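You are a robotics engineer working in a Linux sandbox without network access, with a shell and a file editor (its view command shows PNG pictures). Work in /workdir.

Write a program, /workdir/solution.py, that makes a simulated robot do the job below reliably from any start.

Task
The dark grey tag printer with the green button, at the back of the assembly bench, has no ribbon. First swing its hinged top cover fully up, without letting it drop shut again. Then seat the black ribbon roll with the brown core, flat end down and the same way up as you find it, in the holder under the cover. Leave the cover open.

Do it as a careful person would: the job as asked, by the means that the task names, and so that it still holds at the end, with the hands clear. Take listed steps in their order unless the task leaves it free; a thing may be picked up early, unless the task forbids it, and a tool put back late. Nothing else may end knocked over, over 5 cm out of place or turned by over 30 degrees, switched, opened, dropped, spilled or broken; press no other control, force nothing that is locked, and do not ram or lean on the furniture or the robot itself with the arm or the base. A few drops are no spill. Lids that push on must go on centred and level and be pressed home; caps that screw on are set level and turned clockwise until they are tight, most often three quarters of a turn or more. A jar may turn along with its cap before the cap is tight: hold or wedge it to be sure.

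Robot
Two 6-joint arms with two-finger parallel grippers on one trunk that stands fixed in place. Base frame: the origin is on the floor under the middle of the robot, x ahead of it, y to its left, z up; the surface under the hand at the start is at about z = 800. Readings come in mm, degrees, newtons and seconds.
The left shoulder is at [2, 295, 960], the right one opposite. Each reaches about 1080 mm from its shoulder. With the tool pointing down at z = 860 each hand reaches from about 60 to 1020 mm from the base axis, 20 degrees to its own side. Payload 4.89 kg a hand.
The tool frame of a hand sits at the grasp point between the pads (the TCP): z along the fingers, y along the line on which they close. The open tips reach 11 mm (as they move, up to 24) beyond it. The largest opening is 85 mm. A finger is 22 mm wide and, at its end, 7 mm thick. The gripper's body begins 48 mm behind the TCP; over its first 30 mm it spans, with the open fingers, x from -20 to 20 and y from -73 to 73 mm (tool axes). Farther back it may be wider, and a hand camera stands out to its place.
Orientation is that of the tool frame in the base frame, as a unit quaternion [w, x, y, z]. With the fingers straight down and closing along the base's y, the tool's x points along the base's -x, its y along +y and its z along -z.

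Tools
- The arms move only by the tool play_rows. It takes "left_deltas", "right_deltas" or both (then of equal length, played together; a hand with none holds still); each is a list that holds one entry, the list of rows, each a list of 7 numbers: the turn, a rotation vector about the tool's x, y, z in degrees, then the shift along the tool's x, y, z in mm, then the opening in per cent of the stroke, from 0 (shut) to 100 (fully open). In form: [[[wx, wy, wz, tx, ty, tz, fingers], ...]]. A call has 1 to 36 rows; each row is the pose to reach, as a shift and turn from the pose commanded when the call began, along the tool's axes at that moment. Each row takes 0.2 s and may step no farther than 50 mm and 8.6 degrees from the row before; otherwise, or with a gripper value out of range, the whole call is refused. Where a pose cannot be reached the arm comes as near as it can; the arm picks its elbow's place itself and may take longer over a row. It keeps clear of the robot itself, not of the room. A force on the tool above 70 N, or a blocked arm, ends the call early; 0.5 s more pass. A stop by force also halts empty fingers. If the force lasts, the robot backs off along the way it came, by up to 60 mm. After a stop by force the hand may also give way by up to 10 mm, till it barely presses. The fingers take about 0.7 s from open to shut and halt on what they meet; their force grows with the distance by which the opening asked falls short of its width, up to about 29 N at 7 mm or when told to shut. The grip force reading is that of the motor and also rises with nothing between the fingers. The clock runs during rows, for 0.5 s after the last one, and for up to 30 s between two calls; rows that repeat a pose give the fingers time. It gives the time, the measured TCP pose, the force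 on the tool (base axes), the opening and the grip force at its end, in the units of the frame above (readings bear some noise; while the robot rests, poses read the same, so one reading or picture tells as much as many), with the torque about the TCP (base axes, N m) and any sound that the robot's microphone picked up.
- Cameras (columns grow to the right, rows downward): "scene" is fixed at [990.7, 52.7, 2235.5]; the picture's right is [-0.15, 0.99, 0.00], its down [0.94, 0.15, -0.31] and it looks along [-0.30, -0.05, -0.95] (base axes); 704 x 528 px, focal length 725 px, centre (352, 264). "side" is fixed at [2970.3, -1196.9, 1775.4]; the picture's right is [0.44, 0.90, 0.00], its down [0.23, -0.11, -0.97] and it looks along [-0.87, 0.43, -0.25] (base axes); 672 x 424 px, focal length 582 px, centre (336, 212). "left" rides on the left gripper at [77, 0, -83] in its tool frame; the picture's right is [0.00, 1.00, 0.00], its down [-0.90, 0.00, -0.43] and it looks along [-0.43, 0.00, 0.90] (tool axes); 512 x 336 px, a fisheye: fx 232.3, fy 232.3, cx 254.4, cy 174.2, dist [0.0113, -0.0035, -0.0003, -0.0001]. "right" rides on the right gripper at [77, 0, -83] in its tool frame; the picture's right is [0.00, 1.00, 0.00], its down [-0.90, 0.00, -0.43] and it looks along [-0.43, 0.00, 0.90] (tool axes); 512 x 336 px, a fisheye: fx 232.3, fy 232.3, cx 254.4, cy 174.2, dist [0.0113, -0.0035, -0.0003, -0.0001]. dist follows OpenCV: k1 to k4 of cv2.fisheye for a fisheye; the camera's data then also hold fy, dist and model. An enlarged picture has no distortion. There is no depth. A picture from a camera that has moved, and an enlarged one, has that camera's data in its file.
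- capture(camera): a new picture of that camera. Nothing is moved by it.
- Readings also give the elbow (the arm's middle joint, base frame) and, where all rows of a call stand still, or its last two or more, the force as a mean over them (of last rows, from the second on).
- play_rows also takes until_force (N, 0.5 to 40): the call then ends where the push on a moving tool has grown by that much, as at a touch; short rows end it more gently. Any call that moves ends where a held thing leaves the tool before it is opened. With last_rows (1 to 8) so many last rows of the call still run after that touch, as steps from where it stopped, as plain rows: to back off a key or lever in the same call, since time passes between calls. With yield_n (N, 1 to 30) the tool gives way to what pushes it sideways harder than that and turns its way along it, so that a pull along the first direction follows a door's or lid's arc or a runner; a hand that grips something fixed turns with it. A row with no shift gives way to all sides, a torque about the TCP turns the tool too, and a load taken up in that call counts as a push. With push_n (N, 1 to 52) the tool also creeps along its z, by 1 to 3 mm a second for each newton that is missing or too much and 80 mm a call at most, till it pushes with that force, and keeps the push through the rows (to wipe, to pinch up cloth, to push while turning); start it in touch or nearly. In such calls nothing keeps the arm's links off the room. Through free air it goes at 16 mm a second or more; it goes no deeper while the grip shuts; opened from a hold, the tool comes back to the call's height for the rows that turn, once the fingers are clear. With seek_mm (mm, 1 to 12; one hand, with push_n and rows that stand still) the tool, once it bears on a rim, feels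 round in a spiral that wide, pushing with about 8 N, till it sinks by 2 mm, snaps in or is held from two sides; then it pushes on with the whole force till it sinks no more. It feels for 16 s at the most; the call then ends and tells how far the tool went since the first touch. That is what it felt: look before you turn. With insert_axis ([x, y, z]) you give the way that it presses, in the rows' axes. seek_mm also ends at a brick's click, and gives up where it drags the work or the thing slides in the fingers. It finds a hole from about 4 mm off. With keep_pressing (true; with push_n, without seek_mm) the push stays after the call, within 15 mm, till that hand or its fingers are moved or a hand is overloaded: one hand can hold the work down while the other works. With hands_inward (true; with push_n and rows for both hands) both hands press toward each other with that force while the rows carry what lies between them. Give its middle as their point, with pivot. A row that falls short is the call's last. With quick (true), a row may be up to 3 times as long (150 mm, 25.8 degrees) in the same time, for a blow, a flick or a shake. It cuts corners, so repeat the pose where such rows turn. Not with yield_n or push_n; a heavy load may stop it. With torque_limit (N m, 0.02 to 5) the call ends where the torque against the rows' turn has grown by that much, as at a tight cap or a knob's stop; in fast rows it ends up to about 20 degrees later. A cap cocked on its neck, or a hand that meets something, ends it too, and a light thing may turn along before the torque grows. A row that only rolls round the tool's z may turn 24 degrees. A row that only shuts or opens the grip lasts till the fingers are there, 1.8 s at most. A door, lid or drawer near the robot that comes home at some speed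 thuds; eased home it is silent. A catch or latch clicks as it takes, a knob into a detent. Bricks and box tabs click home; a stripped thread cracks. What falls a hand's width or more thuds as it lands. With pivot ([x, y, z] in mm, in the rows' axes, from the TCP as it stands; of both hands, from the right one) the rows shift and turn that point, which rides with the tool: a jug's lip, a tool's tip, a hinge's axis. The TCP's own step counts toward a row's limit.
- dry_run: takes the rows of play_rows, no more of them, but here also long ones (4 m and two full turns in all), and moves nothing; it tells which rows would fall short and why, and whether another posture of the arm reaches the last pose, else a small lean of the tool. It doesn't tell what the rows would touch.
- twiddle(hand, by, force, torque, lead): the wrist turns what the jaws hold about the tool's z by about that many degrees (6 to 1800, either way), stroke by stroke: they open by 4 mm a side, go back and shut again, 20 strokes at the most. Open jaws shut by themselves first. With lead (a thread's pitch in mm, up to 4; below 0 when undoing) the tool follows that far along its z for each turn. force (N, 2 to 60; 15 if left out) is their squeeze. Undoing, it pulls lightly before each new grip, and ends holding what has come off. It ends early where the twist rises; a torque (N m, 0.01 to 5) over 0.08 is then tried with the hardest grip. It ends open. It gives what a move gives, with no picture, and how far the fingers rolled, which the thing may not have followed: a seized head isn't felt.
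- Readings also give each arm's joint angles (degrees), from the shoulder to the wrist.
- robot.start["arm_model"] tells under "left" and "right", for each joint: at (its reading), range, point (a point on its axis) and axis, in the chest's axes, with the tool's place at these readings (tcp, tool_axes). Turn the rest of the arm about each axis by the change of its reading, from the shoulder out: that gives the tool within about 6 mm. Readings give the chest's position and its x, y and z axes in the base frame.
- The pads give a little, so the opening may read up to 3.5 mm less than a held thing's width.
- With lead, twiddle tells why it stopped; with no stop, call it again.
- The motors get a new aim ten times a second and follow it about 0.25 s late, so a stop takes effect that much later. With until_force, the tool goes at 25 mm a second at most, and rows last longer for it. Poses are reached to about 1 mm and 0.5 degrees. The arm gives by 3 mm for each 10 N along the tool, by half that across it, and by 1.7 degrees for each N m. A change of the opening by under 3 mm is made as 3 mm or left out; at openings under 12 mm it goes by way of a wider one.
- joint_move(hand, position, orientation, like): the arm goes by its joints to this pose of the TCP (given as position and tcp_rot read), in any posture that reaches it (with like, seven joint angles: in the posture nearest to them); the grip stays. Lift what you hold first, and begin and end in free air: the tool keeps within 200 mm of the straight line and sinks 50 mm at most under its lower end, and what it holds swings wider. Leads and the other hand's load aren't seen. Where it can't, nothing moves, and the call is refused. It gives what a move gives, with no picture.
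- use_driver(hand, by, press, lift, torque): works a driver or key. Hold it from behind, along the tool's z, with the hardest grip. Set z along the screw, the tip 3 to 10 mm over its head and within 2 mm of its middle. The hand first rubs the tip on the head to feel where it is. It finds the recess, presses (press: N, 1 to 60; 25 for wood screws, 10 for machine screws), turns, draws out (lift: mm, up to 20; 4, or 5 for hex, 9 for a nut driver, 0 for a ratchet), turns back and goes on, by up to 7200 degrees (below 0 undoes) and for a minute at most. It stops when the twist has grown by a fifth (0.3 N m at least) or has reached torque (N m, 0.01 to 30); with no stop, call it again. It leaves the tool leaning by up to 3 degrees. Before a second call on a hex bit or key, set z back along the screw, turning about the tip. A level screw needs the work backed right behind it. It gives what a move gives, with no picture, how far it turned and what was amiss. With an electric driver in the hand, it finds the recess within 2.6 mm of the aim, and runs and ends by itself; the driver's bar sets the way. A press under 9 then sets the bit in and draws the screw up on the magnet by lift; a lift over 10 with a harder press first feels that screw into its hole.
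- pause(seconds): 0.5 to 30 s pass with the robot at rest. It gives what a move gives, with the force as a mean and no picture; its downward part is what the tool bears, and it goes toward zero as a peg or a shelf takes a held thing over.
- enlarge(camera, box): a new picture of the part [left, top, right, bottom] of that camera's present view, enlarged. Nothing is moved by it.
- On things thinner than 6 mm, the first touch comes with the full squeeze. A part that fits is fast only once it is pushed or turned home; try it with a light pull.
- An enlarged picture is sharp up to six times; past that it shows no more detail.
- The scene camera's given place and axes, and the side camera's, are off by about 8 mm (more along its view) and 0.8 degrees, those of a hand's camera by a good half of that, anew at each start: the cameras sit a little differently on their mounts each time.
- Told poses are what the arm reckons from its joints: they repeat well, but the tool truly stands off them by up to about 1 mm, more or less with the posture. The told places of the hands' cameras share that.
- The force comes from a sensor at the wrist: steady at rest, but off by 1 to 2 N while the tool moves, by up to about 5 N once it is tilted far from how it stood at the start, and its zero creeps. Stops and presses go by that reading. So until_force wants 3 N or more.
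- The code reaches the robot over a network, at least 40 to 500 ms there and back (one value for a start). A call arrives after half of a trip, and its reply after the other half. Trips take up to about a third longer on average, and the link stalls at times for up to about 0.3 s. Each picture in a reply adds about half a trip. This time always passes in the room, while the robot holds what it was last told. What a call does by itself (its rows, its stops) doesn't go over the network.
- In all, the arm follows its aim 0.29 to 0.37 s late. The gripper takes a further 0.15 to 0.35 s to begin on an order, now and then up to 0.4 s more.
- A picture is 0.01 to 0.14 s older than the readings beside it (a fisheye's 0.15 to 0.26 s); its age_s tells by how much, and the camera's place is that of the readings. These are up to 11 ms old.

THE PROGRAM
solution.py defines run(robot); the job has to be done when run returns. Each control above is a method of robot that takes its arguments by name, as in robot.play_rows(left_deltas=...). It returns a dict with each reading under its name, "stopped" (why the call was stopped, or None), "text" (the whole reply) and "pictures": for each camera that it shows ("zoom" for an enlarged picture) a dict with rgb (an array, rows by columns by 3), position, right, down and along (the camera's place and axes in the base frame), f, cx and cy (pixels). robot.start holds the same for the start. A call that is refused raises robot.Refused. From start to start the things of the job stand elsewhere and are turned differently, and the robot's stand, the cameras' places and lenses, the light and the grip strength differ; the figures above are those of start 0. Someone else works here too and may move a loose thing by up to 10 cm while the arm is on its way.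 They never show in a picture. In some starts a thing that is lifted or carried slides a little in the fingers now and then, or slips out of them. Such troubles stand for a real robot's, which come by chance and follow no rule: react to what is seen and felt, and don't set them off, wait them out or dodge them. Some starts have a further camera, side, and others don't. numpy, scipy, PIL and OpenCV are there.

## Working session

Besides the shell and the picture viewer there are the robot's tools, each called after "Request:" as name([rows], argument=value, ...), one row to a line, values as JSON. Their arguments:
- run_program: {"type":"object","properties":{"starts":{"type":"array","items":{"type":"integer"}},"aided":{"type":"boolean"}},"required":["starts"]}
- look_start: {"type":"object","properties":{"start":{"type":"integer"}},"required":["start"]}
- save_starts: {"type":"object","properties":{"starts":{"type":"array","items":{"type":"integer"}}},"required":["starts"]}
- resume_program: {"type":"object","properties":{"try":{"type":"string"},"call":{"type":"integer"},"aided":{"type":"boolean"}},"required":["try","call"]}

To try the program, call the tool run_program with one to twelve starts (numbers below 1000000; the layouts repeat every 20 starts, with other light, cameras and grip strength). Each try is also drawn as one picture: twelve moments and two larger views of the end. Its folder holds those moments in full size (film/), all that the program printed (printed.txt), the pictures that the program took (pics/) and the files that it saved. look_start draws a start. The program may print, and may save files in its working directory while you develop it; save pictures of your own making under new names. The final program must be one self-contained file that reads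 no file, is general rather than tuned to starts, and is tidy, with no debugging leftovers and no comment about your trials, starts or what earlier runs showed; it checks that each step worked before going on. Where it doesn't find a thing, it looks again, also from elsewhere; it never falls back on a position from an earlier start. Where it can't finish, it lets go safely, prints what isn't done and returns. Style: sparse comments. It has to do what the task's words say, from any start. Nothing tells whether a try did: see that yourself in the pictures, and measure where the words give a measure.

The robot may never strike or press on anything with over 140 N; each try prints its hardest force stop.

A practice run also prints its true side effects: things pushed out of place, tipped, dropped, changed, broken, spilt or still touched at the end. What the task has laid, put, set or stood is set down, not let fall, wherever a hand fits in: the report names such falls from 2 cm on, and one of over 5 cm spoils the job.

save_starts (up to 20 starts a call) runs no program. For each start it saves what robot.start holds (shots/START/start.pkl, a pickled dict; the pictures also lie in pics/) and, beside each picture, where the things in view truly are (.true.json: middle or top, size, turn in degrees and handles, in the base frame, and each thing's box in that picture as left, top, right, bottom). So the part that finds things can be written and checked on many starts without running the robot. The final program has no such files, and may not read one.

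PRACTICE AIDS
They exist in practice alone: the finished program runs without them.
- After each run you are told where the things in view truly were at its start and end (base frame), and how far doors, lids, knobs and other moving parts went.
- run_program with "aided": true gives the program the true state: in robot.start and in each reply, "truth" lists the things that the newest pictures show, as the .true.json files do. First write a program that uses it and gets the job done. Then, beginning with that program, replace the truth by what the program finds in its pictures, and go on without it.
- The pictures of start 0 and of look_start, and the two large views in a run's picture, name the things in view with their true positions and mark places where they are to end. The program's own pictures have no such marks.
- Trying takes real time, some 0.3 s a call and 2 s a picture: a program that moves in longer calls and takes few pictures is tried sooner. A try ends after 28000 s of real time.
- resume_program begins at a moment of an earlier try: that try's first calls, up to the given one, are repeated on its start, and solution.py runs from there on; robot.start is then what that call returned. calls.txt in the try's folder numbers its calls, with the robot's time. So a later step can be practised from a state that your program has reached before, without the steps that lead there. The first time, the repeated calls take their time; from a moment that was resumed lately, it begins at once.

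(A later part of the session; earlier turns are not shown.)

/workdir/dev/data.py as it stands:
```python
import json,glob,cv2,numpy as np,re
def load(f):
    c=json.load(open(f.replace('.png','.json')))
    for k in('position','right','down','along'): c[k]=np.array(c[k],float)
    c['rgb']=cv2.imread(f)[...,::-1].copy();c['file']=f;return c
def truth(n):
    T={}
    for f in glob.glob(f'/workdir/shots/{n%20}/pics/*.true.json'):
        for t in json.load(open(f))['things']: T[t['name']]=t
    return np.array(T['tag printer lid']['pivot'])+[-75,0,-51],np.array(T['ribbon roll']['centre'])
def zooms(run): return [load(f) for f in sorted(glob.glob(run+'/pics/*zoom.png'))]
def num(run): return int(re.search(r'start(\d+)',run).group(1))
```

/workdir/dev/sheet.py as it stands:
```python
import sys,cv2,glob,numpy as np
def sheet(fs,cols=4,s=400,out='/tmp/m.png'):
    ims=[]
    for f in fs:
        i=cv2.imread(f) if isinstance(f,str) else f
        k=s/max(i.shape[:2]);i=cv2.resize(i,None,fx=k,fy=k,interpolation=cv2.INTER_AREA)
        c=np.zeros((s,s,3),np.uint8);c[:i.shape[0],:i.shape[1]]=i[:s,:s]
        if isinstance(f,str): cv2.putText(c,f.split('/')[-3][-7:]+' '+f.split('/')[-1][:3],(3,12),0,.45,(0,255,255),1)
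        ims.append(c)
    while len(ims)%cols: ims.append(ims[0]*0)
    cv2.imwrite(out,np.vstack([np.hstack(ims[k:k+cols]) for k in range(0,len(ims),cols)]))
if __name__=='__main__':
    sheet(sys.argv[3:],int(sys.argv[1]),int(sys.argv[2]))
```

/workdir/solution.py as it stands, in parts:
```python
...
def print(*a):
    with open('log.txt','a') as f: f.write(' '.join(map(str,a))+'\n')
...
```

View /tmp/m.png

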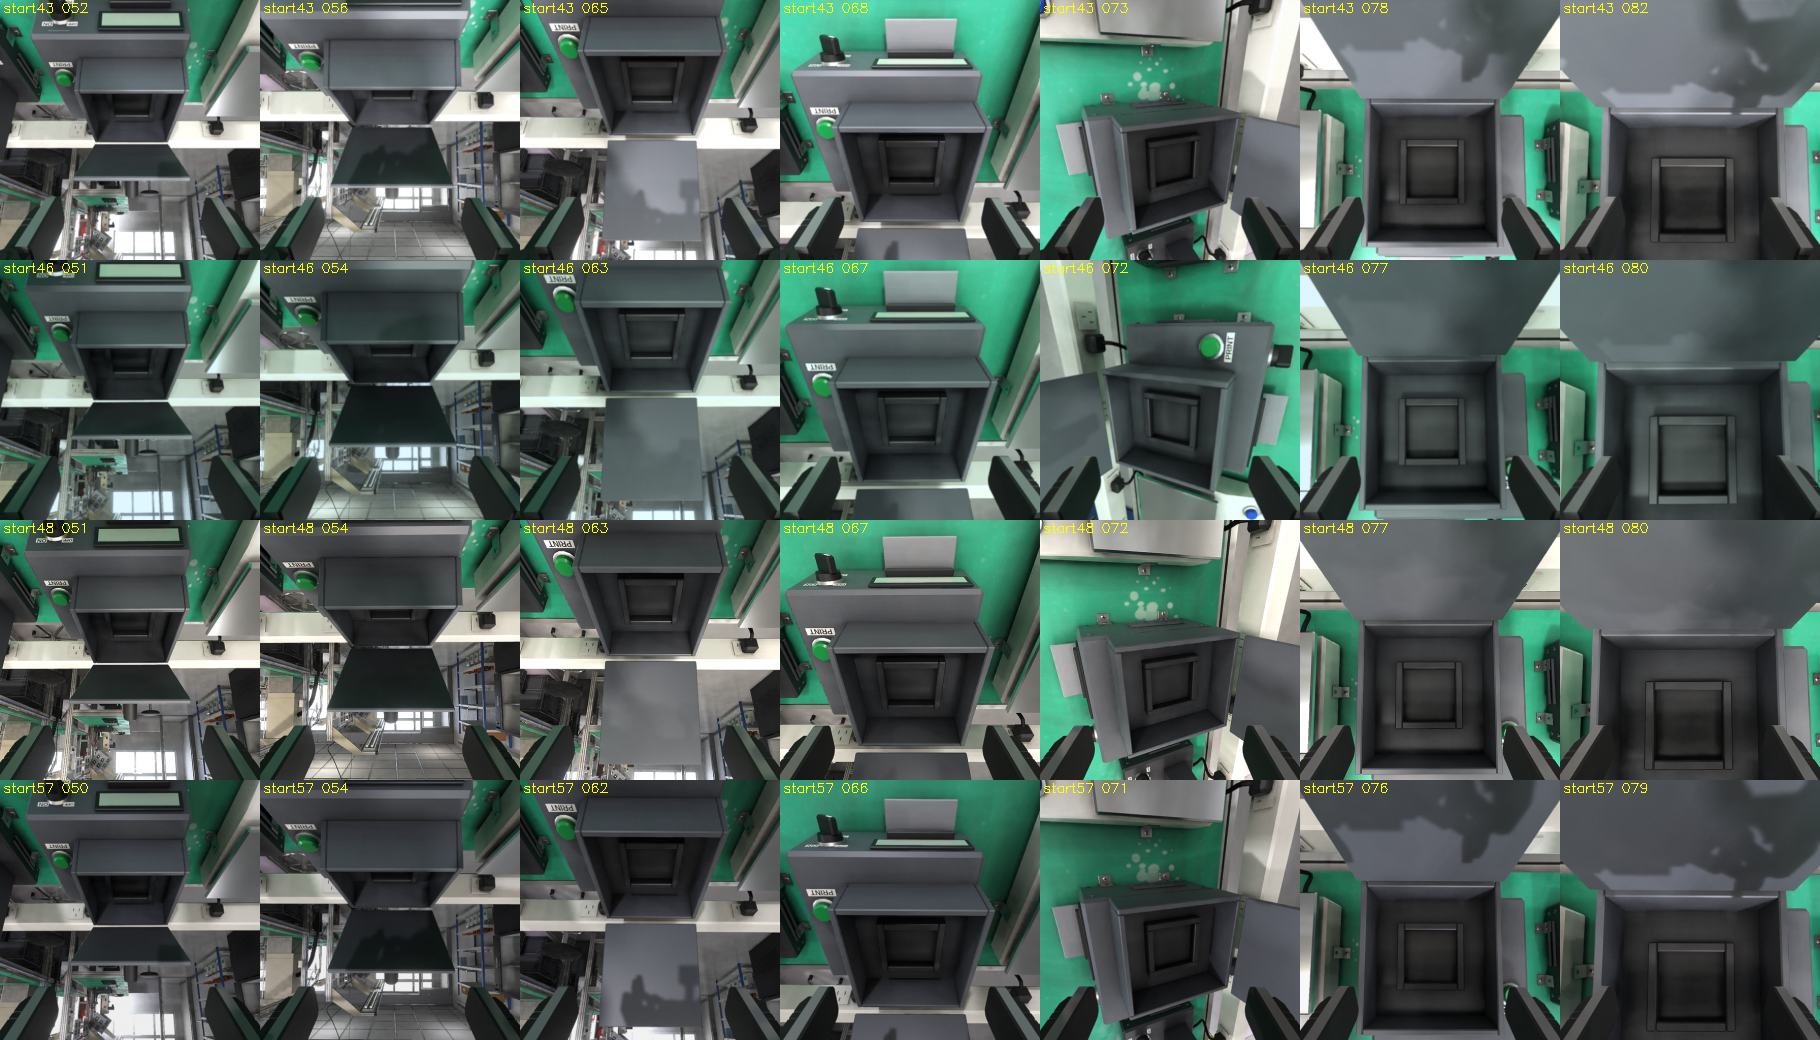

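```bash
cd /workdir/dev; cat > src.py <<'E'
"""Opens the tag printer's cover and seats the ribbon roll in the holder under it."""
import cv2
import numpy as np
from scipy.ndimage import gaussian_filter1d, maximum_filter
from scipy.optimize import least_squares
from scipy.spatial.transform import Rotation
from dbg import *  #DBG

X, Y, Z = np.eye(3)
BENCH = 800
CAMERA_PLACE = np.array([77, 0, -83])
CAMERA_ALONG = np.array([-0.43, 0, 0.903])

# The printer, in mm from the middle of the holder's floor: x toward the hinge, y to the left.
HOLDER_ABOVE_BENCH = 103
HINGE = np.array([75, 0, 51])
KNOB = np.array([-59, 0, 75])
BUTTON = np.array([-45, -95, 4])
COVER_UP = 100
# Its RIBBON label, PRINT label and display: middle, direction of the short side, size.
PLATES = [(np.array([15, 0, 51.5]), X, np.array([60, 16])),
          (np.array([-64.5, -95.1, -7.3]), X, np.array([30, 8])),
          (np.array([-108, 10, -31.2]), Z, np.array([90, 22]))]

ROLL_HEIGHT = 40
CORE_RADIUS = 13.9
HOLE_RADIUS = 11.6
# The holder is too far away for a hand that points straight down.
GRIP_TILT = 30


class Trouble(Exception):
    pass


def turn(vector):
    return Rotation.from_rotvec(np.radians(vector)).as_matrix()


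def turn_between(first, second):
    return np.degrees(Rotation.from_matrix(first.T @ second).as_rotvec())


def tool(tilt, heading=0, roll=0):
    """Fingers tilted from straight down toward the heading; a roll of 180 puts the camera on top."""
    return turn(Z * heading) @ turn(-Y * tilt) @ np.diag([-1, 1, -1]) @ turn(Z * roll)


def distance(a, b):
    return np.linalg.norm(a - b, axis=-1)


def spokes(axis, count=40):
    u = np.cross(Y, axis) / np.linalg.norm(np.cross(Y, axis))
    angles = np.linspace(0, 2 * np.pi, count, endpoint=False)[:, None]
    return np.cos(angles) * u + np.sin(angles) * np.cross(axis, u)


class View:
    """A picture, with its camera's pose corrected by a shift and a turn on the mount."""

    def __init__(self, picture, mount=np.zeros(6)):
        self.picture = picture
        self.rgb = picture["rgb"].astype(np.float32)
        self.centre = np.array([picture["cx"], picture["cy"]]) - 0.5
        self.remount(mount)

    def remount(self, mount):
        axes = np.array([self.picture[name] for name in ("right", "down", "along")], float).T
        self.eye = np.array(self.picture["position"]) + axes @ mount[:3]
        self.axes = axes @ turn(mount[3:])

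    def project(self, points):
        local = (points - self.eye) @ self.axes
        return local[..., :2] / np.maximum(local[..., 2:], 1e-3) * self.picture["f"] + self.centre

    def sample(self, points):
        pixels = self.project(points).reshape(-1, points.shape[-2], 2).astype(np.float32)
        return cv2.remap(self.rgb, pixels, None, cv2.INTER_LINEAR).reshape(points.shape)

    def flatten(self, middle, u, v, half_size, step):
        us, vs = (np.arange(-half, half, step) for half in half_size)
        points = middle + us[None, :, None] * u + vs[:, None, None] * v
        return self.sample(points), points

    def onto_plane(self, points, origin, normal):
        rays = points - self.eye
        return self.eye + rays * ((origin - self.eye) @ normal / (rays @ normal))[..., None]


class Printer:
    def __init__(self, seat, heading):
        self.seat, self.heading, self.axes = seat, heading, turn(Z * heading)

    def point(self, local):
        return self.seat + np.asarray(local) @ self.axes.T

    def on_cover(self, local, angle):
        return self.point(HINGE + (local - HINGE) @ turn(Y * angle).T)

    def tool(self, tilt, roll=0):
        return tool(tilt, self.heading, roll)


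def find_plates(view, middle, u, v, size, margin, step):
    """The two ends of each bright rectangle of this size in a plane, the most distinct first."""
    image, points = view.flatten(middle, u, v, size / 2 + margin, step)
    grey = cv2.GaussianBlur(image.mean(2), (0, 0), 0.8)
    groups = []
    for level in range(40, 245, 10):
        for contour in cv2.findContours((grey > level).astype(np.uint8), cv2.RETR_LIST, cv2.CHAIN_APPROX_SIMPLE)[0]:
            (column, row), sides, angle = cv2.minAreaRect(contour)
            found = (np.sort(sides)[::-1] + 0.5) * step
            if (np.any(abs(found - size) > 0.12 * size + 1.5 * step + 0.5)
                    or cv2.contourArea(cv2.convexHull(contour)) < 0.85 * np.prod(sides)):
                continue
            angle = np.radians(angle + 90 * (sides[0] < sides[1]))
            half = (u * np.cos(angle) + v * np.sin(angle)) * np.copysign(found[0] / 2, np.cos(angle))
            ends = points[0, 0] + (column * u + row * v) * step + np.array([-half, half])
            group = next((group for group in groups if distance(group[0], ends).max() < 8), None)
            if group:
                group.append(ends)
            else:
                groups.append([ends])
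    return [np.median(group, 0) for group in sorted(groups, key=len, reverse=True)]


def spot_printer(view, middle=np.array([850, 0, BENCH + HOLDER_ABOVE_BENCH]), margin=550):
    """Looks for a white label of the right size on a plain grey cover."""
    label, _, size = PLATES[0]
    cover = np.array([(x, y, label[2]) for x in (-25, -5, 35, 55) for y in range(-56, 57, 8)])
    for ends in find_plates(view, middle + Z * label[2], Y, X, size, margin, 1):
        along = ends[1] - ends[0]
        heading = np.degrees(np.arctan2(-along[0], along[1]))
        printer = Printer(ends.mean(0) - turn(Z * heading) @ label, heading)
        colours = view.sample(printer.point(cover))
        grey = colours.mean(1)
        level = np.median(grey) + 1
        white = np.percentile(view.sample(np.linspace(*ends, 60)).mean(1), 80)
        if (white > 1.3 * level and np.percentile(abs(grey - level), 70) < 0.22 * level
                and np.median(np.ptp(colours, axis=1)) < 0.4 * level):
            return printer
    return None


def fit_printer(views, printer):
    """Finds the printer's pose and the hand camera's mount together, from its plates seen from several sides."""
    values = np.r_[printer.seat, printer.heading, np.zeros(6)]

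    def misses(values):
        guess = Printer(values[:3], values[3])
        for view in views:
            view.remount(values[4:])
        errors = [(view.project(guess.point(local)) - pixels).ravel() * scale for view, local, pixels, scale in marks]
        return np.r_[np.concatenate(errors), values[4:] / [15, 15, 15, 1.5, 1.5, 1.5]]

    for plates, margin in ((PLATES[:1], 60), (PLATES, 12), (PLATES, 6)):
        marks = []
        for view in views:
            for middle, across, size in plates:
                centre, u, v = printer.point(middle), printer.axes @ Y, printer.axes @ across
                away = distance(view.eye, centre)
                if (view.eye - centre) @ np.cross(u, v) * (across[0] - across[2]) > -0.3 * away:
                    continue
                for ends in find_plates(view, centre, u, v, size, margin, 0.25)[:1]:
                    half = Y * distance(*ends) / 2
                    marks.append((view, middle + np.array([-half, half]), view.project(ends), away / view.picture["f"]))
        if len(marks) < 3:
            return None
        values = least_squares(misses, values, loss="soft_l1", f_scale=0.6).x
        errors = abs(misses(values)[:-6]).reshape(-1, 4).max(1)
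        printer = Printer(values[:3], values[3])
    log("fit", values, errors)  #DBG
    if np.sum(errors < 1.5) < len(views) + 2 or not any(shows_button(view, printer) for view in views):
        return None
    return printer, values[4:]


def shows_button(view, printer):
    red, green, blue = view.sample(printer.point(BUTTON + 5 * spokes(Z))).mean(0)
    return green > 1.2 * max(red, blue)


def cover_angle(view, printer):
    """The angle at which the cover's outline lies best on the picture's edges."""
    along, across = np.linspace(-72, 55, 40), np.linspace(-66, 66, 40)
    sides = [([(x, y, 49) for x in along], Y) for y in (-70, 70)] + [([(-75, y, 49) for y in across], X)]
    angles = np.arange(0, COVER_UP + 6)
    scores = np.zeros(len(angles))
    for k, angle in enumerate(angles):
        for line, outward in sides:
            band = np.array(line) + np.array([-2.5, 2.5])[:, None, None] * outward
            inner, outer = np.log(view.sample(printer.on_cover(band, angle)) + 10)
            scores[k] += np.minimum(distance(inner, outer), 0.5).mean() - 2 * np.minimum(distance(inner[1:], inner[:-1]), 0.5).mean()
    scores = gaussian_filter1d(scores, 1)
    log("cover", angles[scores.argmax()], np.round(scores[::5], 1))  #DBG
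    return angles[scores.argmax()]


def brownness(rgb):
    return (rgb[..., 0] - rgb[..., 2]) / (rgb.sum(-1) + 30)


def shows_roll(view, top, axis=Z):
    """Whether a brown ring lies there with black all round it."""
    colours = view.sample(top + np.array([12.7, 18, 21, 24])[:, None, None] * spokes(axis))
    core, ribbon = colours[0], colours[1:].mean(0)
    good = ((brownness(core) - brownness(ribbon) > 0.06) & (abs(brownness(ribbon)) < 0.12)
            & (core[:, 0] > 1.15 * ribbon[:, 0]))
    return good.mean() > 0.7


def spot_roll(view, middle, reach):
    """The middle of the roll's top, on the level plane through the given point."""
    image, points = view.flatten(middle, X, Y, (reach + 27, reach + 27), 1)
    radius = np.hypot(*np.mgrid[-25:26, -25:26])
    core, ribbon = abs(radius - 12.7) < 1.5, abs(radius - 21) < 4
    brown = brownness(image)
    score = cv2.filter2D(np.clip(brown, 0, 0.25), -1, core / core.sum()) - cv2.filter2D(abs(brown), -1, ribbon / ribbon.sum())
    peaks = (score == maximum_filter(score, 15)) & (score > 0)
    for top in points[peaks][np.argsort(-score[peaks])][:40]:
        if shows_roll(view, top):
            return top
    return None


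def fit_top(view, top, axis=Z):
    """Refines the middle of the roll's top, its distance too, from the outer edge of the core."""
    for slack in (4, 2.5, 1.5):
        radii = CORE_RADIUS + np.arange(-slack, slack, 0.05)
        points = top + radii[None, :, None] * spokes(axis)[:, None]
        slope = gaussian_filter1d(view.sample(points)[..., 0], 6, axis=1, order=1, mode="nearest")
        edge = points[np.arange(len(points)), slope.argmin(1)]
        top = least_squares(lambda at: distance(view.onto_plane(edge, at, axis), at) - CORE_RADIUS,
                            top, loss="soft_l1", f_scale=0.2).x
    return top


def fit_axis(view, top, about):
    """The roll's axis, from how much of its hole can be seen through; it can only lean about the jaws' line."""
    points = (top + np.sqrt(np.linspace(0.02, 0.85, 25))[:, None, None] * HOLE_RADIUS * spokes(Z, 60)).reshape(-1, 3)
    brown = brownness(view.sample(points))
    brown -= brown.mean()
    axes = [turn(about * lean) @ Z for lean in np.arange(-30, 30.1, 0.5)]
    scores = []
    for axis in axes:
        bottom = top - ROLL_HEIGHT * axis
        wall = distance(view.onto_plane(points, bottom, axis), bottom) > HOLE_RADIUS
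        scores.append(brown @ wall / (np.linalg.norm(brown) * np.linalg.norm(wall - wall.mean()) + 1e-6))
    log("axis", -30 + 0.5 * np.argmax(scores), max(scores))  #DBG
    return axes[np.argmax(scores)]
E
cat > dbg.py <<'E'
import numpy as np
np.set_printoptions(precision=2,suppress=True,linewidth=200)
def log(*a): print(*a)
E
cat > /tmp/t2.py <<'E'
import sys;sys.path.insert(0,'/workdir/dev')
from data import *
from src import *
import time
for r in sorted(glob.glob('/workdir/runs/007_*')):
    S,c=truth(num(r));Zs=zooms(r)
    p=spot_printer(View(load(r+'/pics/000_scene.png')));t=time.time()
    p,m=fit_printer([View(Zs[k]) for k in (3,4,6,8)],p)
    print(r,p.seat-S,p.heading,time.time()-t)
    for k in (3,8,10,11,12,15): cover_angle(View(Zs[k],m),p)
E
python3 /tmp/t2.py
```

```text
fit [894.33  24.4  904.52   0.02  -0.89  -0.35  -1.18  -0.19  -0.25  -0.15] [0.15 0.1  0.13 0.18 0.11 0.14 0.17]
/workdir/runs/007_start43 [-0.67 -0.6   1.52] 0.024407392798260142 0.21627187728881836
cover 0 [ 0.9  0.2 -0.2 -0.2 -0.3 -0.1 -0.  -0.  -0.1  0.1 -0.2 -0.2 -0.2 -0.2 -0.2 -0.2 -0.2 -0.2 -0.2 -0.2 -0.2 -0.2]
cover 0 [ 0.7  0.2 -0.2 -0.3 -0.2 -0.2 -0.4 -0.2 -0.3 -0.2 -0.2 -0.2 -0.1 -0.1 -0.2 -0.2 -0.2 -0.2 -0.2 -0.2 -0.2 -0.2]
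cover 38 [ 0.  -0.3 -0.3 -0.2 -0.2 -0.1 -0.2  0.1  0.4 -0.2 -0.3 -0.5 -0.5 -0.6 -0.7 -0.6 -0.5 -0.4 -0.5 -0.4 -0.4 -0.5]
cover 38 [-0.3 -0.4 -0.3 -0.2 -0.3 -0.3 -0.2  0.2  0.3 -0.2 -0.1 -0.  -0.  -0.3 -0.4 -0.3 -0.3 -0.3 -0.4 -0.4 -0.1 -0.4]
cover 0 [ 0.3 -0.3 -0.4 -0.4 -0.2 -0.2 -0.1 -0.2 -0.3 -0.3 -0.3 -0.2 -0.3 -0.3 -0.1 -0.2 -0.1 -0.2 -0.1 -0.1 -0.   0. ]
cover 12 [ 0.2  0.2  0.6  0.2 -0.  -0.1 -0.   0.5  0.2 -0.2 -0.3 -0.3 -0.3 -0.2 -0.1 -0.2 -0.3 -0.2 -0.   0.2  0.3 -0.1]
fit [844.61 -25.46 902.87   0.15  -1.92   1.39   7.41  -0.2    0.1    0.09] [0.17 0.14 0.22 0.07 0.22 0.06 0.07]
/workdir/runs/007_start46 [-0.39 -0.46 -0.13] 0.15198615346555244 0.22056031227111816
cover 0 [ 1.   0.2 -0.2 -0.2 -0.3 -0.1 -0.  -0.  -0.2 -0.1 -0.2 -0.2 -0.2 -0.2 -0.2 -0.2 -0.2 -0.2 -0.2 -0.2 -0.2 -0.2]
cover 0 [ 0.7  0.1 -0.1 -0.3 -0.2 -0.2 -0.4 -0.2 -0.3 -0.2 -0.3 -0.3 -0.3 -0.2 -0.2 -0.2 -0.1 -0.2 -0.2 -0.2 -0.3 -0.3]
cover 38 [-0.  -0.4 -0.2 -0.2 -0.2 -0.1 -0.2  0.1  0.4 -0.3 -0.2 -0.5 -0.5 -0.5 -0.5 -0.4 -0.3 -0.3 -0.3 -0.3 -0.2 -0.4]
cover 38 [-0.4 -0.3 -0.3 -0.2 -0.2 -0.3 -0.2  0.2  0.3 -0.2 -0.3 -0.1 -0.1 -0.2 -0.3 -0.4 -0.4 -0.3 -0.3 -0.2 -0.1 -0.1]
cover 0 [ 0.3 -0.4 -0.6 -0.4 -0.2 -0.1 -0.1 -0.2 -0.3 -0.3 -0.2 -0.2 -0.4 -0.4 -0.2 -0.3 -0.1 -0.   0.   0.3  0.2  0.3]
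cover 8 [ 0.1  0.4  0.3 -0.  -0.  -0.  -0.  -0.   0.3 -0.1 -0.2 -0.3 -0.2 -0.2 -0.2 -0.2 -0.3 -0.2 -0.1  0.2  0.3  0.1]
fit [944.57  25.22 903.51  -0.04   1.86  -3.05   7.96  -0.06  -0.3    0.08] [0.21 0.17 0.27 0.1  0.23 0.19 0.13]
/workdir/runs/007_start48 [-0.43  0.22  0.51] -0.04303905181707788 0.2544286251068115
cover 0 [ 1.   0.2 -0.2 -0.4 -0.3 -0.1 -0.1 -0.1 -0.1 -0.2 -0.2 -0.2 -0.2 -0.2 -0.2 -0.2 -0.2 -0.2 -0.2 -0.2 -0.2 -0.1]
cover 0 [ 0.8  0.1 -0.3 -0.3 -0.3 -0.3 -0.2 -0.2 -0.3 -0.3 -0.2 -0.3 -0.2 -0.2 -0.2 -0.2 -0.2 -0.2 -0.2 -0.2 -0.2 -0.2]
cover 39 [-0.  -0.5 -0.4 -0.3 -0.2 -0.2 -0.3  0.   0.3 -0.2 -0.4 -0.5 -0.5 -0.5 -0.5 -0.4 -0.4 -0.3 -0.3 -0.3 -0.4 -0.4]
cover 38 [-0.4 -0.4 -0.3 -0.3 -0.4 -0.5 -0.5 -0.1  0.2 -0.2 -0.2 -0.1 -0.2 -0.3 -0.3 -0.4 -0.5 -0.4 -0.4 -0.5 -0.4 -0.2]
cover 105 [ 0.1 -0.4 -0.5 -0.5 -0.3 -0.1 -0.1 -0.3 -0.3 -0.4 -0.3 -0.3 -0.4 -0.5 -0.4 -0.2 -0.3 -0.3 -0.1  0.1  0.2  0.3]
cover 0 [ 0.6  0.4 -0.1  0.  -0.   0.  -0.1 -0.1 -0.   0.1 -0.2 -0.3 -0.3 -0.2 -0.1 -0.2 -0.3 -0.2 -0.1  0.2  0.2 -0.1]
fit [895.38  73.82 903.93  -0.01  -0.55  -4.32   6.7    0.12  -0.11  -0.16] [0.19 0.08 0.25 0.12 0.22 0.09 0.13]
/workdir/runs/007_start57 [ 0.38 -1.18  0.93] -0.009869819250243217 0.23634123802185059
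cover 0 [ 0.9  0.2 -0.2 -0.2 -0.2 -0.1 -0.  -0.1 -0.1 -0.2 -0.1 -0.2 -0.2 -0.2 -0.2 -0.1 -0.2 -0.2 -0.1 -0.2 -0.1 -0.1]
cover 0 [ 0.8  0.1 -0.2 -0.3 -0.2 -0.3 -0.3 -0.3 -0.2 -0.2 -0.2 -0.2 -0.2 -0.2 -0.2 -0.2 -0.2 -0.2 -0.2 -0.2 -0.2 -0.2]
cover 38 [ 0.1 -0.3 -0.3 -0.3 -0.2 -0.2 -0.3  0.   0.3 -0.2 -0.4 -0.5 -0.5 -0.5 -0.5 -0.6 -0.4 -0.4 -0.3 -0.3 -0.4 -0.5]
cover 38 [-0.4 -0.4 -0.3 -0.2 -0.4 -0.5 -0.4 -0.   0.1 -0.2 -0.1 -0.2 -0.3 -0.3 -0.3 -0.3 -0.3 -0.3 -0.4 -0.4 -0.4 -0.4]
cover 105 [ 0.3 -0.3 -0.3 -0.3 -0.2 -0.2 -0.1 -0.2 -0.3 -0.3 -0.4 -0.4 -0.5 -0.4 -0.3 -0.2 -0.  -0.1  0.1  0.2  0.1  0.5]
cover 0 [ 0.7 -0.  -0.  -0.  -0.  -0.  -0.1 -0.1 -0.1  0.2 -0.2 -0.3 -0.3 -0.2 -0.1 -0.3 -0.3 -0.2 -0.1  0.1  0.2 -0.1]
```

```bash
cd /workdir/dev; sed -i 's/ @ np.cross(u, v) \* (across\[0\] - across\[2\]) > / @ np.cross(u, v) > /' src.py; cat > /tmp/t3.py <<'E'
import sys;sys.path.insert(0,'/workdir/dev')
from data import *
from src import *
from sheet import sheet
ims=[]
for r in sorted(glob.glob('/workdir/runs/007_*'))[:1]:
    S,c=truth(num(r));Zs=zooms(r)
    p=spot_printer(View(load(r+'/pics/000_scene.png')))
    p,m=fit_printer([View(Zs[k]) for k in (3,4,6,8)],p)
    for k,a in ((4,0),(6,0),(11,40),(12,100),(14,100),(15,100)):
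        v=View(Zs[k],m);im=cv2.resize(Zs[k]['rgb'][...,::-1],None,fx=2,fy=2)
        for z,col in ((47,(0,0,255)),(51,(0,255,255))):
            q=(v.project(p.on_cover(np.array([(-75,-70,z),(-75,70,z),(71,70,z),(71,-70,z)]),a))+.5)*2-.5
            cv2.polylines(im,[np.int32(q*8)],True,col,1,cv2.LINE_AA,3)
        ims.append(im)
sheet(ims,3,660)
E
python3 /tmp/t3.py
```

```text
fit [894.37  24.44 904.45  -0.01  -1.06  -0.93  -1.04  -0.3   -0.21  -0.12] [0.19 0.12 0.09 0.16 0.15 0.14 0.1  0.14 0.14]
```

View /tmp/m.png

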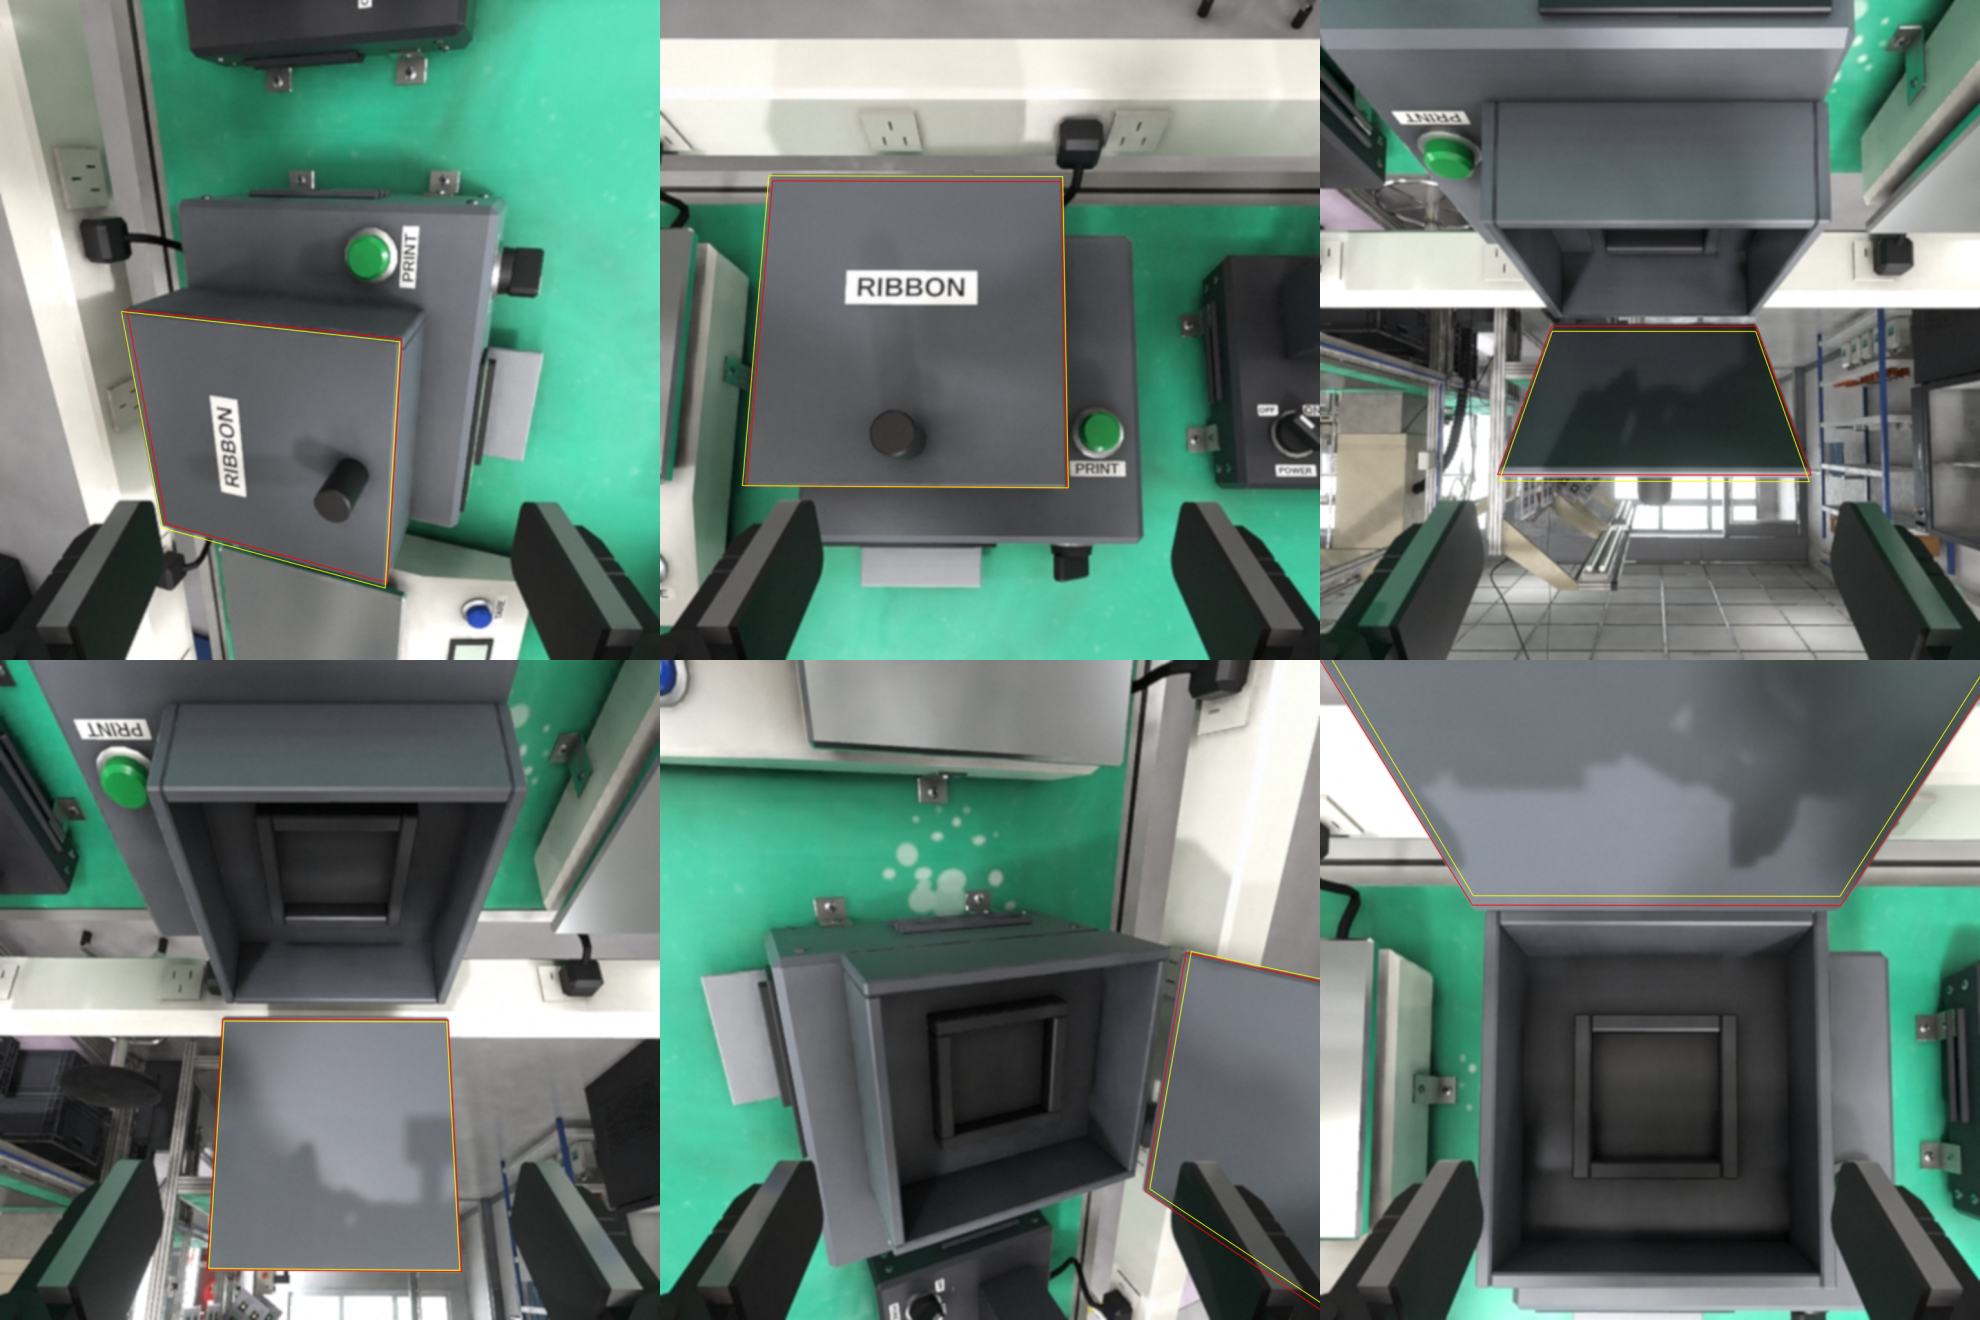

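```bash
cd /workdir/dev; cat > /tmp/t4.py <<'E'
import sys;sys.path.insert(0,'/workdir/dev')
from data import *
from src import *
import src,time
src.log=lambda *a: (print('   ',*a) if a[0]=='axis' else None)
fs=[f'/workdir/shots/{n}/pics/000_scene.png' for n in range(20)]
for n,f in enumerate(fs):
    S,c=truth(n);t=time.time()
    r=spot_roll(View(load(f)),np.array([550,0,840.]),450)
    print(n,None if r is None else r-c-20*Z,round(time.time()-t,2),end=' | ')
print()
for r in sorted(glob.glob('/workdir/runs/006_*')):
    S,c=truth(num(r));Zs=zooms(r)
    p=spot_printer(View(load(r+'/pics/000_scene.png')))
    o=fit_printer([View(Zs[k]) for k in (1,2,3,4)],p)
    if o is None: print(r,'nofit');continue
    p,m=o;print(r,p.seat-S)
    for k in range(7,len(Zs)):
        v=View(Zs[k],m)
        mid=v.eye+v.axes[:,2]*90;mid[2]=840 if k<10 else 943 if k==16 else v.eye[2]-111
        t=spot_roll(v,mid,150)
        if t is None: print(k,None);continue
        t=fit_top(v,t);print(k,t,t-v.eye,end='');fit_axis(v,t,Y)
E
python3 /tmp/t4.py
```

```text
0 [ 5. 26.  0.] 0.2 | 1 [-11.  -2.   0.] 0.15 | 2 [  2. -15.   0.] 0.15 | 3 [13. 15.  0.] 0.14 | 4 None 0.15 | 5 [-3. -1.  0.] 0.14 | 6 None 0.14 | 7 [-19.   4.   0.] 0.14 | 8 [-26.  -2.   0.] 0.14 | 9 None 0.14 | 10 [2. 1. 0.] 0.13 | 11 [10.  4.  0.] 0.14 | 12 None 0.14 | 13 None 0.14 | 14 [ 1. 19.  0.] 0.14 | 15 None 0.14 | 16 None 0.15 | 17 [-5. 13.  0.] 0.14 | 18 None 0.14 | 19 [-2. 24.  0.] 0.13 | 
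/workdir/runs/006_start0 [ 0.67 -1.85  2.92]
7 [491.95  16.83 844.51] [ -24.97    4.61 -286.8 ]    axis 1.0 0.8022035687839875
8 [491.49  16.63 843.15] [ -25.23    4.92 -177.95]    axis 0.5 0.9486677759615477
9 [491.32  16.51 842.45] [ -21.2     5.   -107.35]    axis 0.5 0.9583476412504859
10 [491.64  19.4  842.43] [ -20.87    7.68 -107.68]    axis 0.5 0.9671854025942598
11 [ 491.53   19.96 1022.15] [ -20.9     7.75 -107.66]    axis -30.0 2.4884939193725586
12 [ 895.71   25.21 1005.59] [ -20.81    7.79 -107.71]    axis 0.5 0.9663284004867739
13 [896.06  24.31 964.96] [ -20.86    7.8  -107.74]    axis 0.5 0.9492956959652251
14 [896.66  24.39 945.88] [ -20.66    7.77 -107.73]    axis 1.5 0.8855883161699691
15 [896.55  24.37 945.84] [ -20.77    7.75 -107.77]    axis 1.0 0.8901013046267311
16 [896.66  24.57 946.58] [   6.04    7.35 -197.32]    axis -0.5 0.900835915698952
/workdir/runs/006_start21 [-1.    0.75  0.43]
7 [ 363.89 -120.28  841.84] [ -24.64   -1.11 -295.01]    axis -30.0 6.526708602905273
8 [ 364.73 -120.83  840.62] [ -24.09   -1.57 -186.33]    axis 1.0 0.8992443047641706
9 None
10 None
11 None
12 None
/workdir/runs/006_start22 [ 0.17 -0.05  1.16]
7 [383.78 191.45 841.47] [ -19.07    2.68 -283.2 ]    axis -30.0 1.6391277313232422
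8 [429.63 175.07 840.95] [  27.08  -13.59 -174.03]    axis 25.5 2.127140760421753
9 [449.73 167.33 840.19] [  -5.52   -0.24 -103.39]    axis 0.5 0.9073569459903692
10 [449.89 169.5  840.2 ] [  -5.26    1.93 -103.68]    axis 0.5 0.9166131231294418
11 [ 449.33  169.89 1019.49] [  -5.32    1.92 -103.69]    axis 0.0 0.9021440575408731
12 [ 905.8    74.18 1003.76] [  -5.25    1.92 -103.72]    axis 0.0 0.9238543940281451
13 [895.83  73.71 963.8 ] [  -5.32    1.95 -103.68]    axis -0.5 0.8901604018711657
14 [895.41  73.79 943.57] [  -5.15    1.93 -103.7 ]    axis -0.5 0.8775167329297695
15 [895.32  73.69 943.5 ] [  -5.24    1.93 -103.78]    axis -0.5 0.8754031034619709
16 [895.69  73.96 944.15] [  11.04    1.2  -193.82]    axis -1.0 0.8298317120174961
/workdir/runs/006_start25 [-0.3   0.06  0.68]
7 [ 430.69 -224.81  840.61] [ -26.18    2.52 -283.88]    axis 0.5 0.7507065525437377
8 [ 430.45 -225.2   840.87] [ -27.02    2.24 -173.22]    axis 0.5 0.9042056753084778
9 [ 430.06 -225.11  840.88] [ -23.      1.82 -102.62]    axis 0.5 0.951296266410659
10 [ 429.92 -226.3   840.78] [ -23.04    0.83 -102.81]    axis 0.5 0.9458396544246552
11 [ 430.38 -225.88 1020.7 ] [ -23.08    0.76 -102.79]    axis 0.5 0.9739427477676312
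12 [ 943.65   24.83 1002.34] [ -23.1     0.77 -102.85]    axis -30.0 12.293457984924316
13 [944.04  24.79 964.23] [ -23.03    0.72 -102.86]    axis -30.0 18.11981201171875
14 [944.11  24.52 943.47] [ -22.86    0.84 -102.82]    axis 0.0 0.9316740422074529
15 [944.1   24.5  943.39] [ -22.97    0.83 -102.9 ]    axis 0.0 0.9519697499105566
16 [944.44  24.79 944.6 ] [   4.56    1.52 -190.09]    axis -1.0 0.879472818292315
/workdir/runs/006_start27 [-0.51 -1.55 -0.26]
7 [305.63  80.35 841.57] [ -23.73    1.49 -276.36]    axis -30.0 6.590038537979126
8 [305.27  80.35 840.52] [ -24.38    1.39 -167.21]    axis 0.5 0.8893632717090942
9 [305.23  80.67 840.24] [-20.82   2.01 -96.89]    axis 0.5 0.9272968475905946
10 [305.21  81.94 840.26] [-20.94   3.28 -96.87]    axis 0.5 0.9219684070288392
11 [ 304.6    82.05 1020.4 ] [-20.95   3.3  -96.83]    axis -30.0 11.511147022247314
12 [ 843.46  -25.59 1005.31] [-20.99   3.35 -96.92]    axis 0.5 0.9696992590310292
13 [845.33 -25.63 963.76] [-21.01   3.32 -96.87]    axis -30.0 7.465481758117676
14 [845.27 -25.81 942.97] [-20.79   3.33 -96.86]    axis -30.0 1.1473894119262695
15 [845.18 -25.79 942.86] [-20.88   3.35 -96.87]    axis -30.0 18.365681171417236
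16 [845.43 -25.95 943.29] [   7.96    2.79 -188.94]    axis -1.0 0.8888716111007358
/workdir/runs/006_start31 [-0.49 -0.72  1.31]
7 [ 419.71 -207.79  842.46] [ -23.03    1.11 -289.7 ]    axis 1.0 0.7404540035299371
8 [ 419.85 -207.71  841.56] [ -22.89    1.58 -181.  ]    axis 1.0 0.8990345958660504
9 None
10 None
11 None
12 None
/workdir/runs/006_start32 [-0.18 -1.06  0.74]
7 [ 301.39 -191.65  842.58] [ -28.45    1.83 -289.36]    axis 1.0 0.8059782346526604
8 [ 301.83 -192.47  841.34] [ -28.12    1.21 -180.5 ]    axis 1.0 0.8999098589789214
9 None
10 None
11 None
12 None
/workdir/runs/006_start39 [-0.32 -0.08  0.29]
7 [ 366.36 -157.81  844.77] [ -24.48    0.26 -288.02]    axis 6.5 0.6322824954157324
8 [ 366.47 -158.13  841.94] [ -23.97    0.44 -181.24]    axis -30.0 11.295080184936523
9 [ 366.9  -158.4   840.21] [ -19.24    0.27 -111.48]    axis -30.0 3.896653652191162
10 [ 366.93 -159.35  840.39] [ -19.22   -0.58 -111.5 ]    axis -30.0 7.3462724685668945
11 [ 367.37 -158.93 1020.09] [ -19.27   -0.56 -111.5 ]    axis -30.0 2.6300549507141113
12 [ 846.12   24.76 1002.27] [ -19.22   -0.57 -111.51]    axis 1.0 0.9627601061766463
13 [846.22  24.63 964.05] [ -19.22   -0.61 -111.53]    axis -30.0 2.5779008865356445
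14 [846.7   24.47 943.4 ] [ -19.04   -0.56 -111.49]    axis 0.5 0.9288845959660186
15 [846.68  24.45 943.31] [ -19.16   -0.58 -111.57]    axis -30.0 6.631016731262207
16 [845.92  24.62 944.64] [   6.67   -0.61 -199.15]    axis -0.5 0.8729331493799377
```

```bash
cd /workdir/dev; cat > /tmp/t5.py <<'E'
import sys;sys.path.insert(0,'/workdir/dev')
from data import *
from src import *
from sheet import sheet
ims=[]
for n in range(20):
    S,c=truth(n);v=View(load(f'/workdir/shots/{n}/pics/000_scene.png'))
    im,_=v.flatten(c+20*Z,X,Y,(80,80),.5);im=np.uint8(im[...,::-1]).copy();cv2.putText(im,str(n),(3,20),0,.7,(0,255,255),2);ims.append(im)
sheet(ims,7,230)
import pickle
for n in range(20):
    s=pickle.load(open(f'/workdir/shots/{n}/start.pkl','rb'));print(n,s['left_position'],s['left_tcp_rot'],s['right_position'],list(s['pictures']))
E
python3 /tmp/t5.py
```

```text
0 [365.3, 130.1, 1293.6] [0.001, 0.0, 1.0, -0.001] [508.2, -235.2, 1222.9] ['scene', 'right', 'left', 'side']
1 [455.6, 132.3, 1236.5] [0.0, 0.0, 1.0, 0.0] [439.2, -177.9, 1252.9] ['scene', 'right', 'left', 'side']
2 [462.9, 315.8, 1254.9] [0.0, 0.001, 1.0, 0.0] [372.6, -108.5, 1243.8] ['scene', 'right', 'left', 'side']
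3 [372.7, 108.4, 1282.7] [0.0, 0.0, 1.0, 0.0] [414.5, -230.6, 1263.5] ['scene', 'right', 'left', 'side']
4 [369.2, 120.3, 1256.5] [0.0, 0.0, 1.0, 0.001] [419.5, -219.9, 1256.0] ['scene', 'right', 'left', 'side']
5 [367.3, 125.5, 1300.4] [0.0, 0.0, 1.0, 0.0] [413.0, -231.5, 1278.8] ['scene', 'right', 'left', 'side']
6 [444.1, 166.1, 1228.3] [0.0, 0.0, 1.0, -0.001] [439.6, -178.5, 1242.9] ['scene', 'right', 'left', 'side']
7 [443.3, 167.8, 1241.7] [0.001, 0.0, 1.0, 0.0] [416.6, -225.8, 1281.1] ['scene', 'right', 'left', 'side']
8 [444.9, 164.0, 1244.4] [0.0, 0.0, 1.0, 0.0] [366.7, -127.8, 1309.6] ['scene', 'right', 'left', 'side']
9 [407.3, 242.7, 1266.8] [0.0, 0.001, 1.0, 0.0] [365.8, -129.7, 1314.9] ['scene', 'right', 'left', 'side']
10 [506.8, 240.6, 1234.4] [0.0, 0.0, 1.0, 0.0] [446.5, -160.0, 1241.3] ['scene', 'right', 'left', 'side']
11 [357.2, 150.6, 1300.9] [-0.001, -0.001, 1.0, 0.0] [429.2, -201.7, 1262.8] ['scene', 'right', 'left', 'side']
12 [432.7, 194.4, 1259.7] [0.0, 0.0, 1.0, -0.001] [492.6, -268.0, 1248.0] ['scene', 'right', 'left', 'side']
13 [357.5, 151.6, 1318.9] [0.0, 0.0, 1.0, 0.0] [356.6, -153.1, 1310.2] ['scene', 'right', 'left', 'side']
14 [439.0, 179.3, 1259.4] [0.0, 0.0, 1.0, 0.0] [358.7, -148.4, 1315.1] ['scene', 'right', 'left', 'side']
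15 [514.3, 222.6, 1215.5] [0.0, 0.0, 1.0, 0.0] [452.5, -142.3, 1213.2] ['scene', 'right', 'left', 'side']
16 [365.7, 129.4, 1286.8] [0.0, 0.0, 1.0, -0.001] [358.3, -149.3, 1316.5] ['scene', 'right', 'left', 'side']
17 [416.0, 227.6, 1281.3] [0.0, 0.0, 1.0, -0.001] [347.7, -172.0, 1298.9] ['scene', 'right', 'left', 'side']
18 [407.0, 243.5, 1268.2] [0.0, 0.0, 1.0, 0.0] [454.4, -134.0, 1224.1] ['scene', 'right', 'left', 'side']
19 [502.5, 248.5, 1231.7] [0.0, 0.001, 1.0, 0.0] [363.9, -134.5, 1305.4] ['scene', 'right', 'left', 'side']
```

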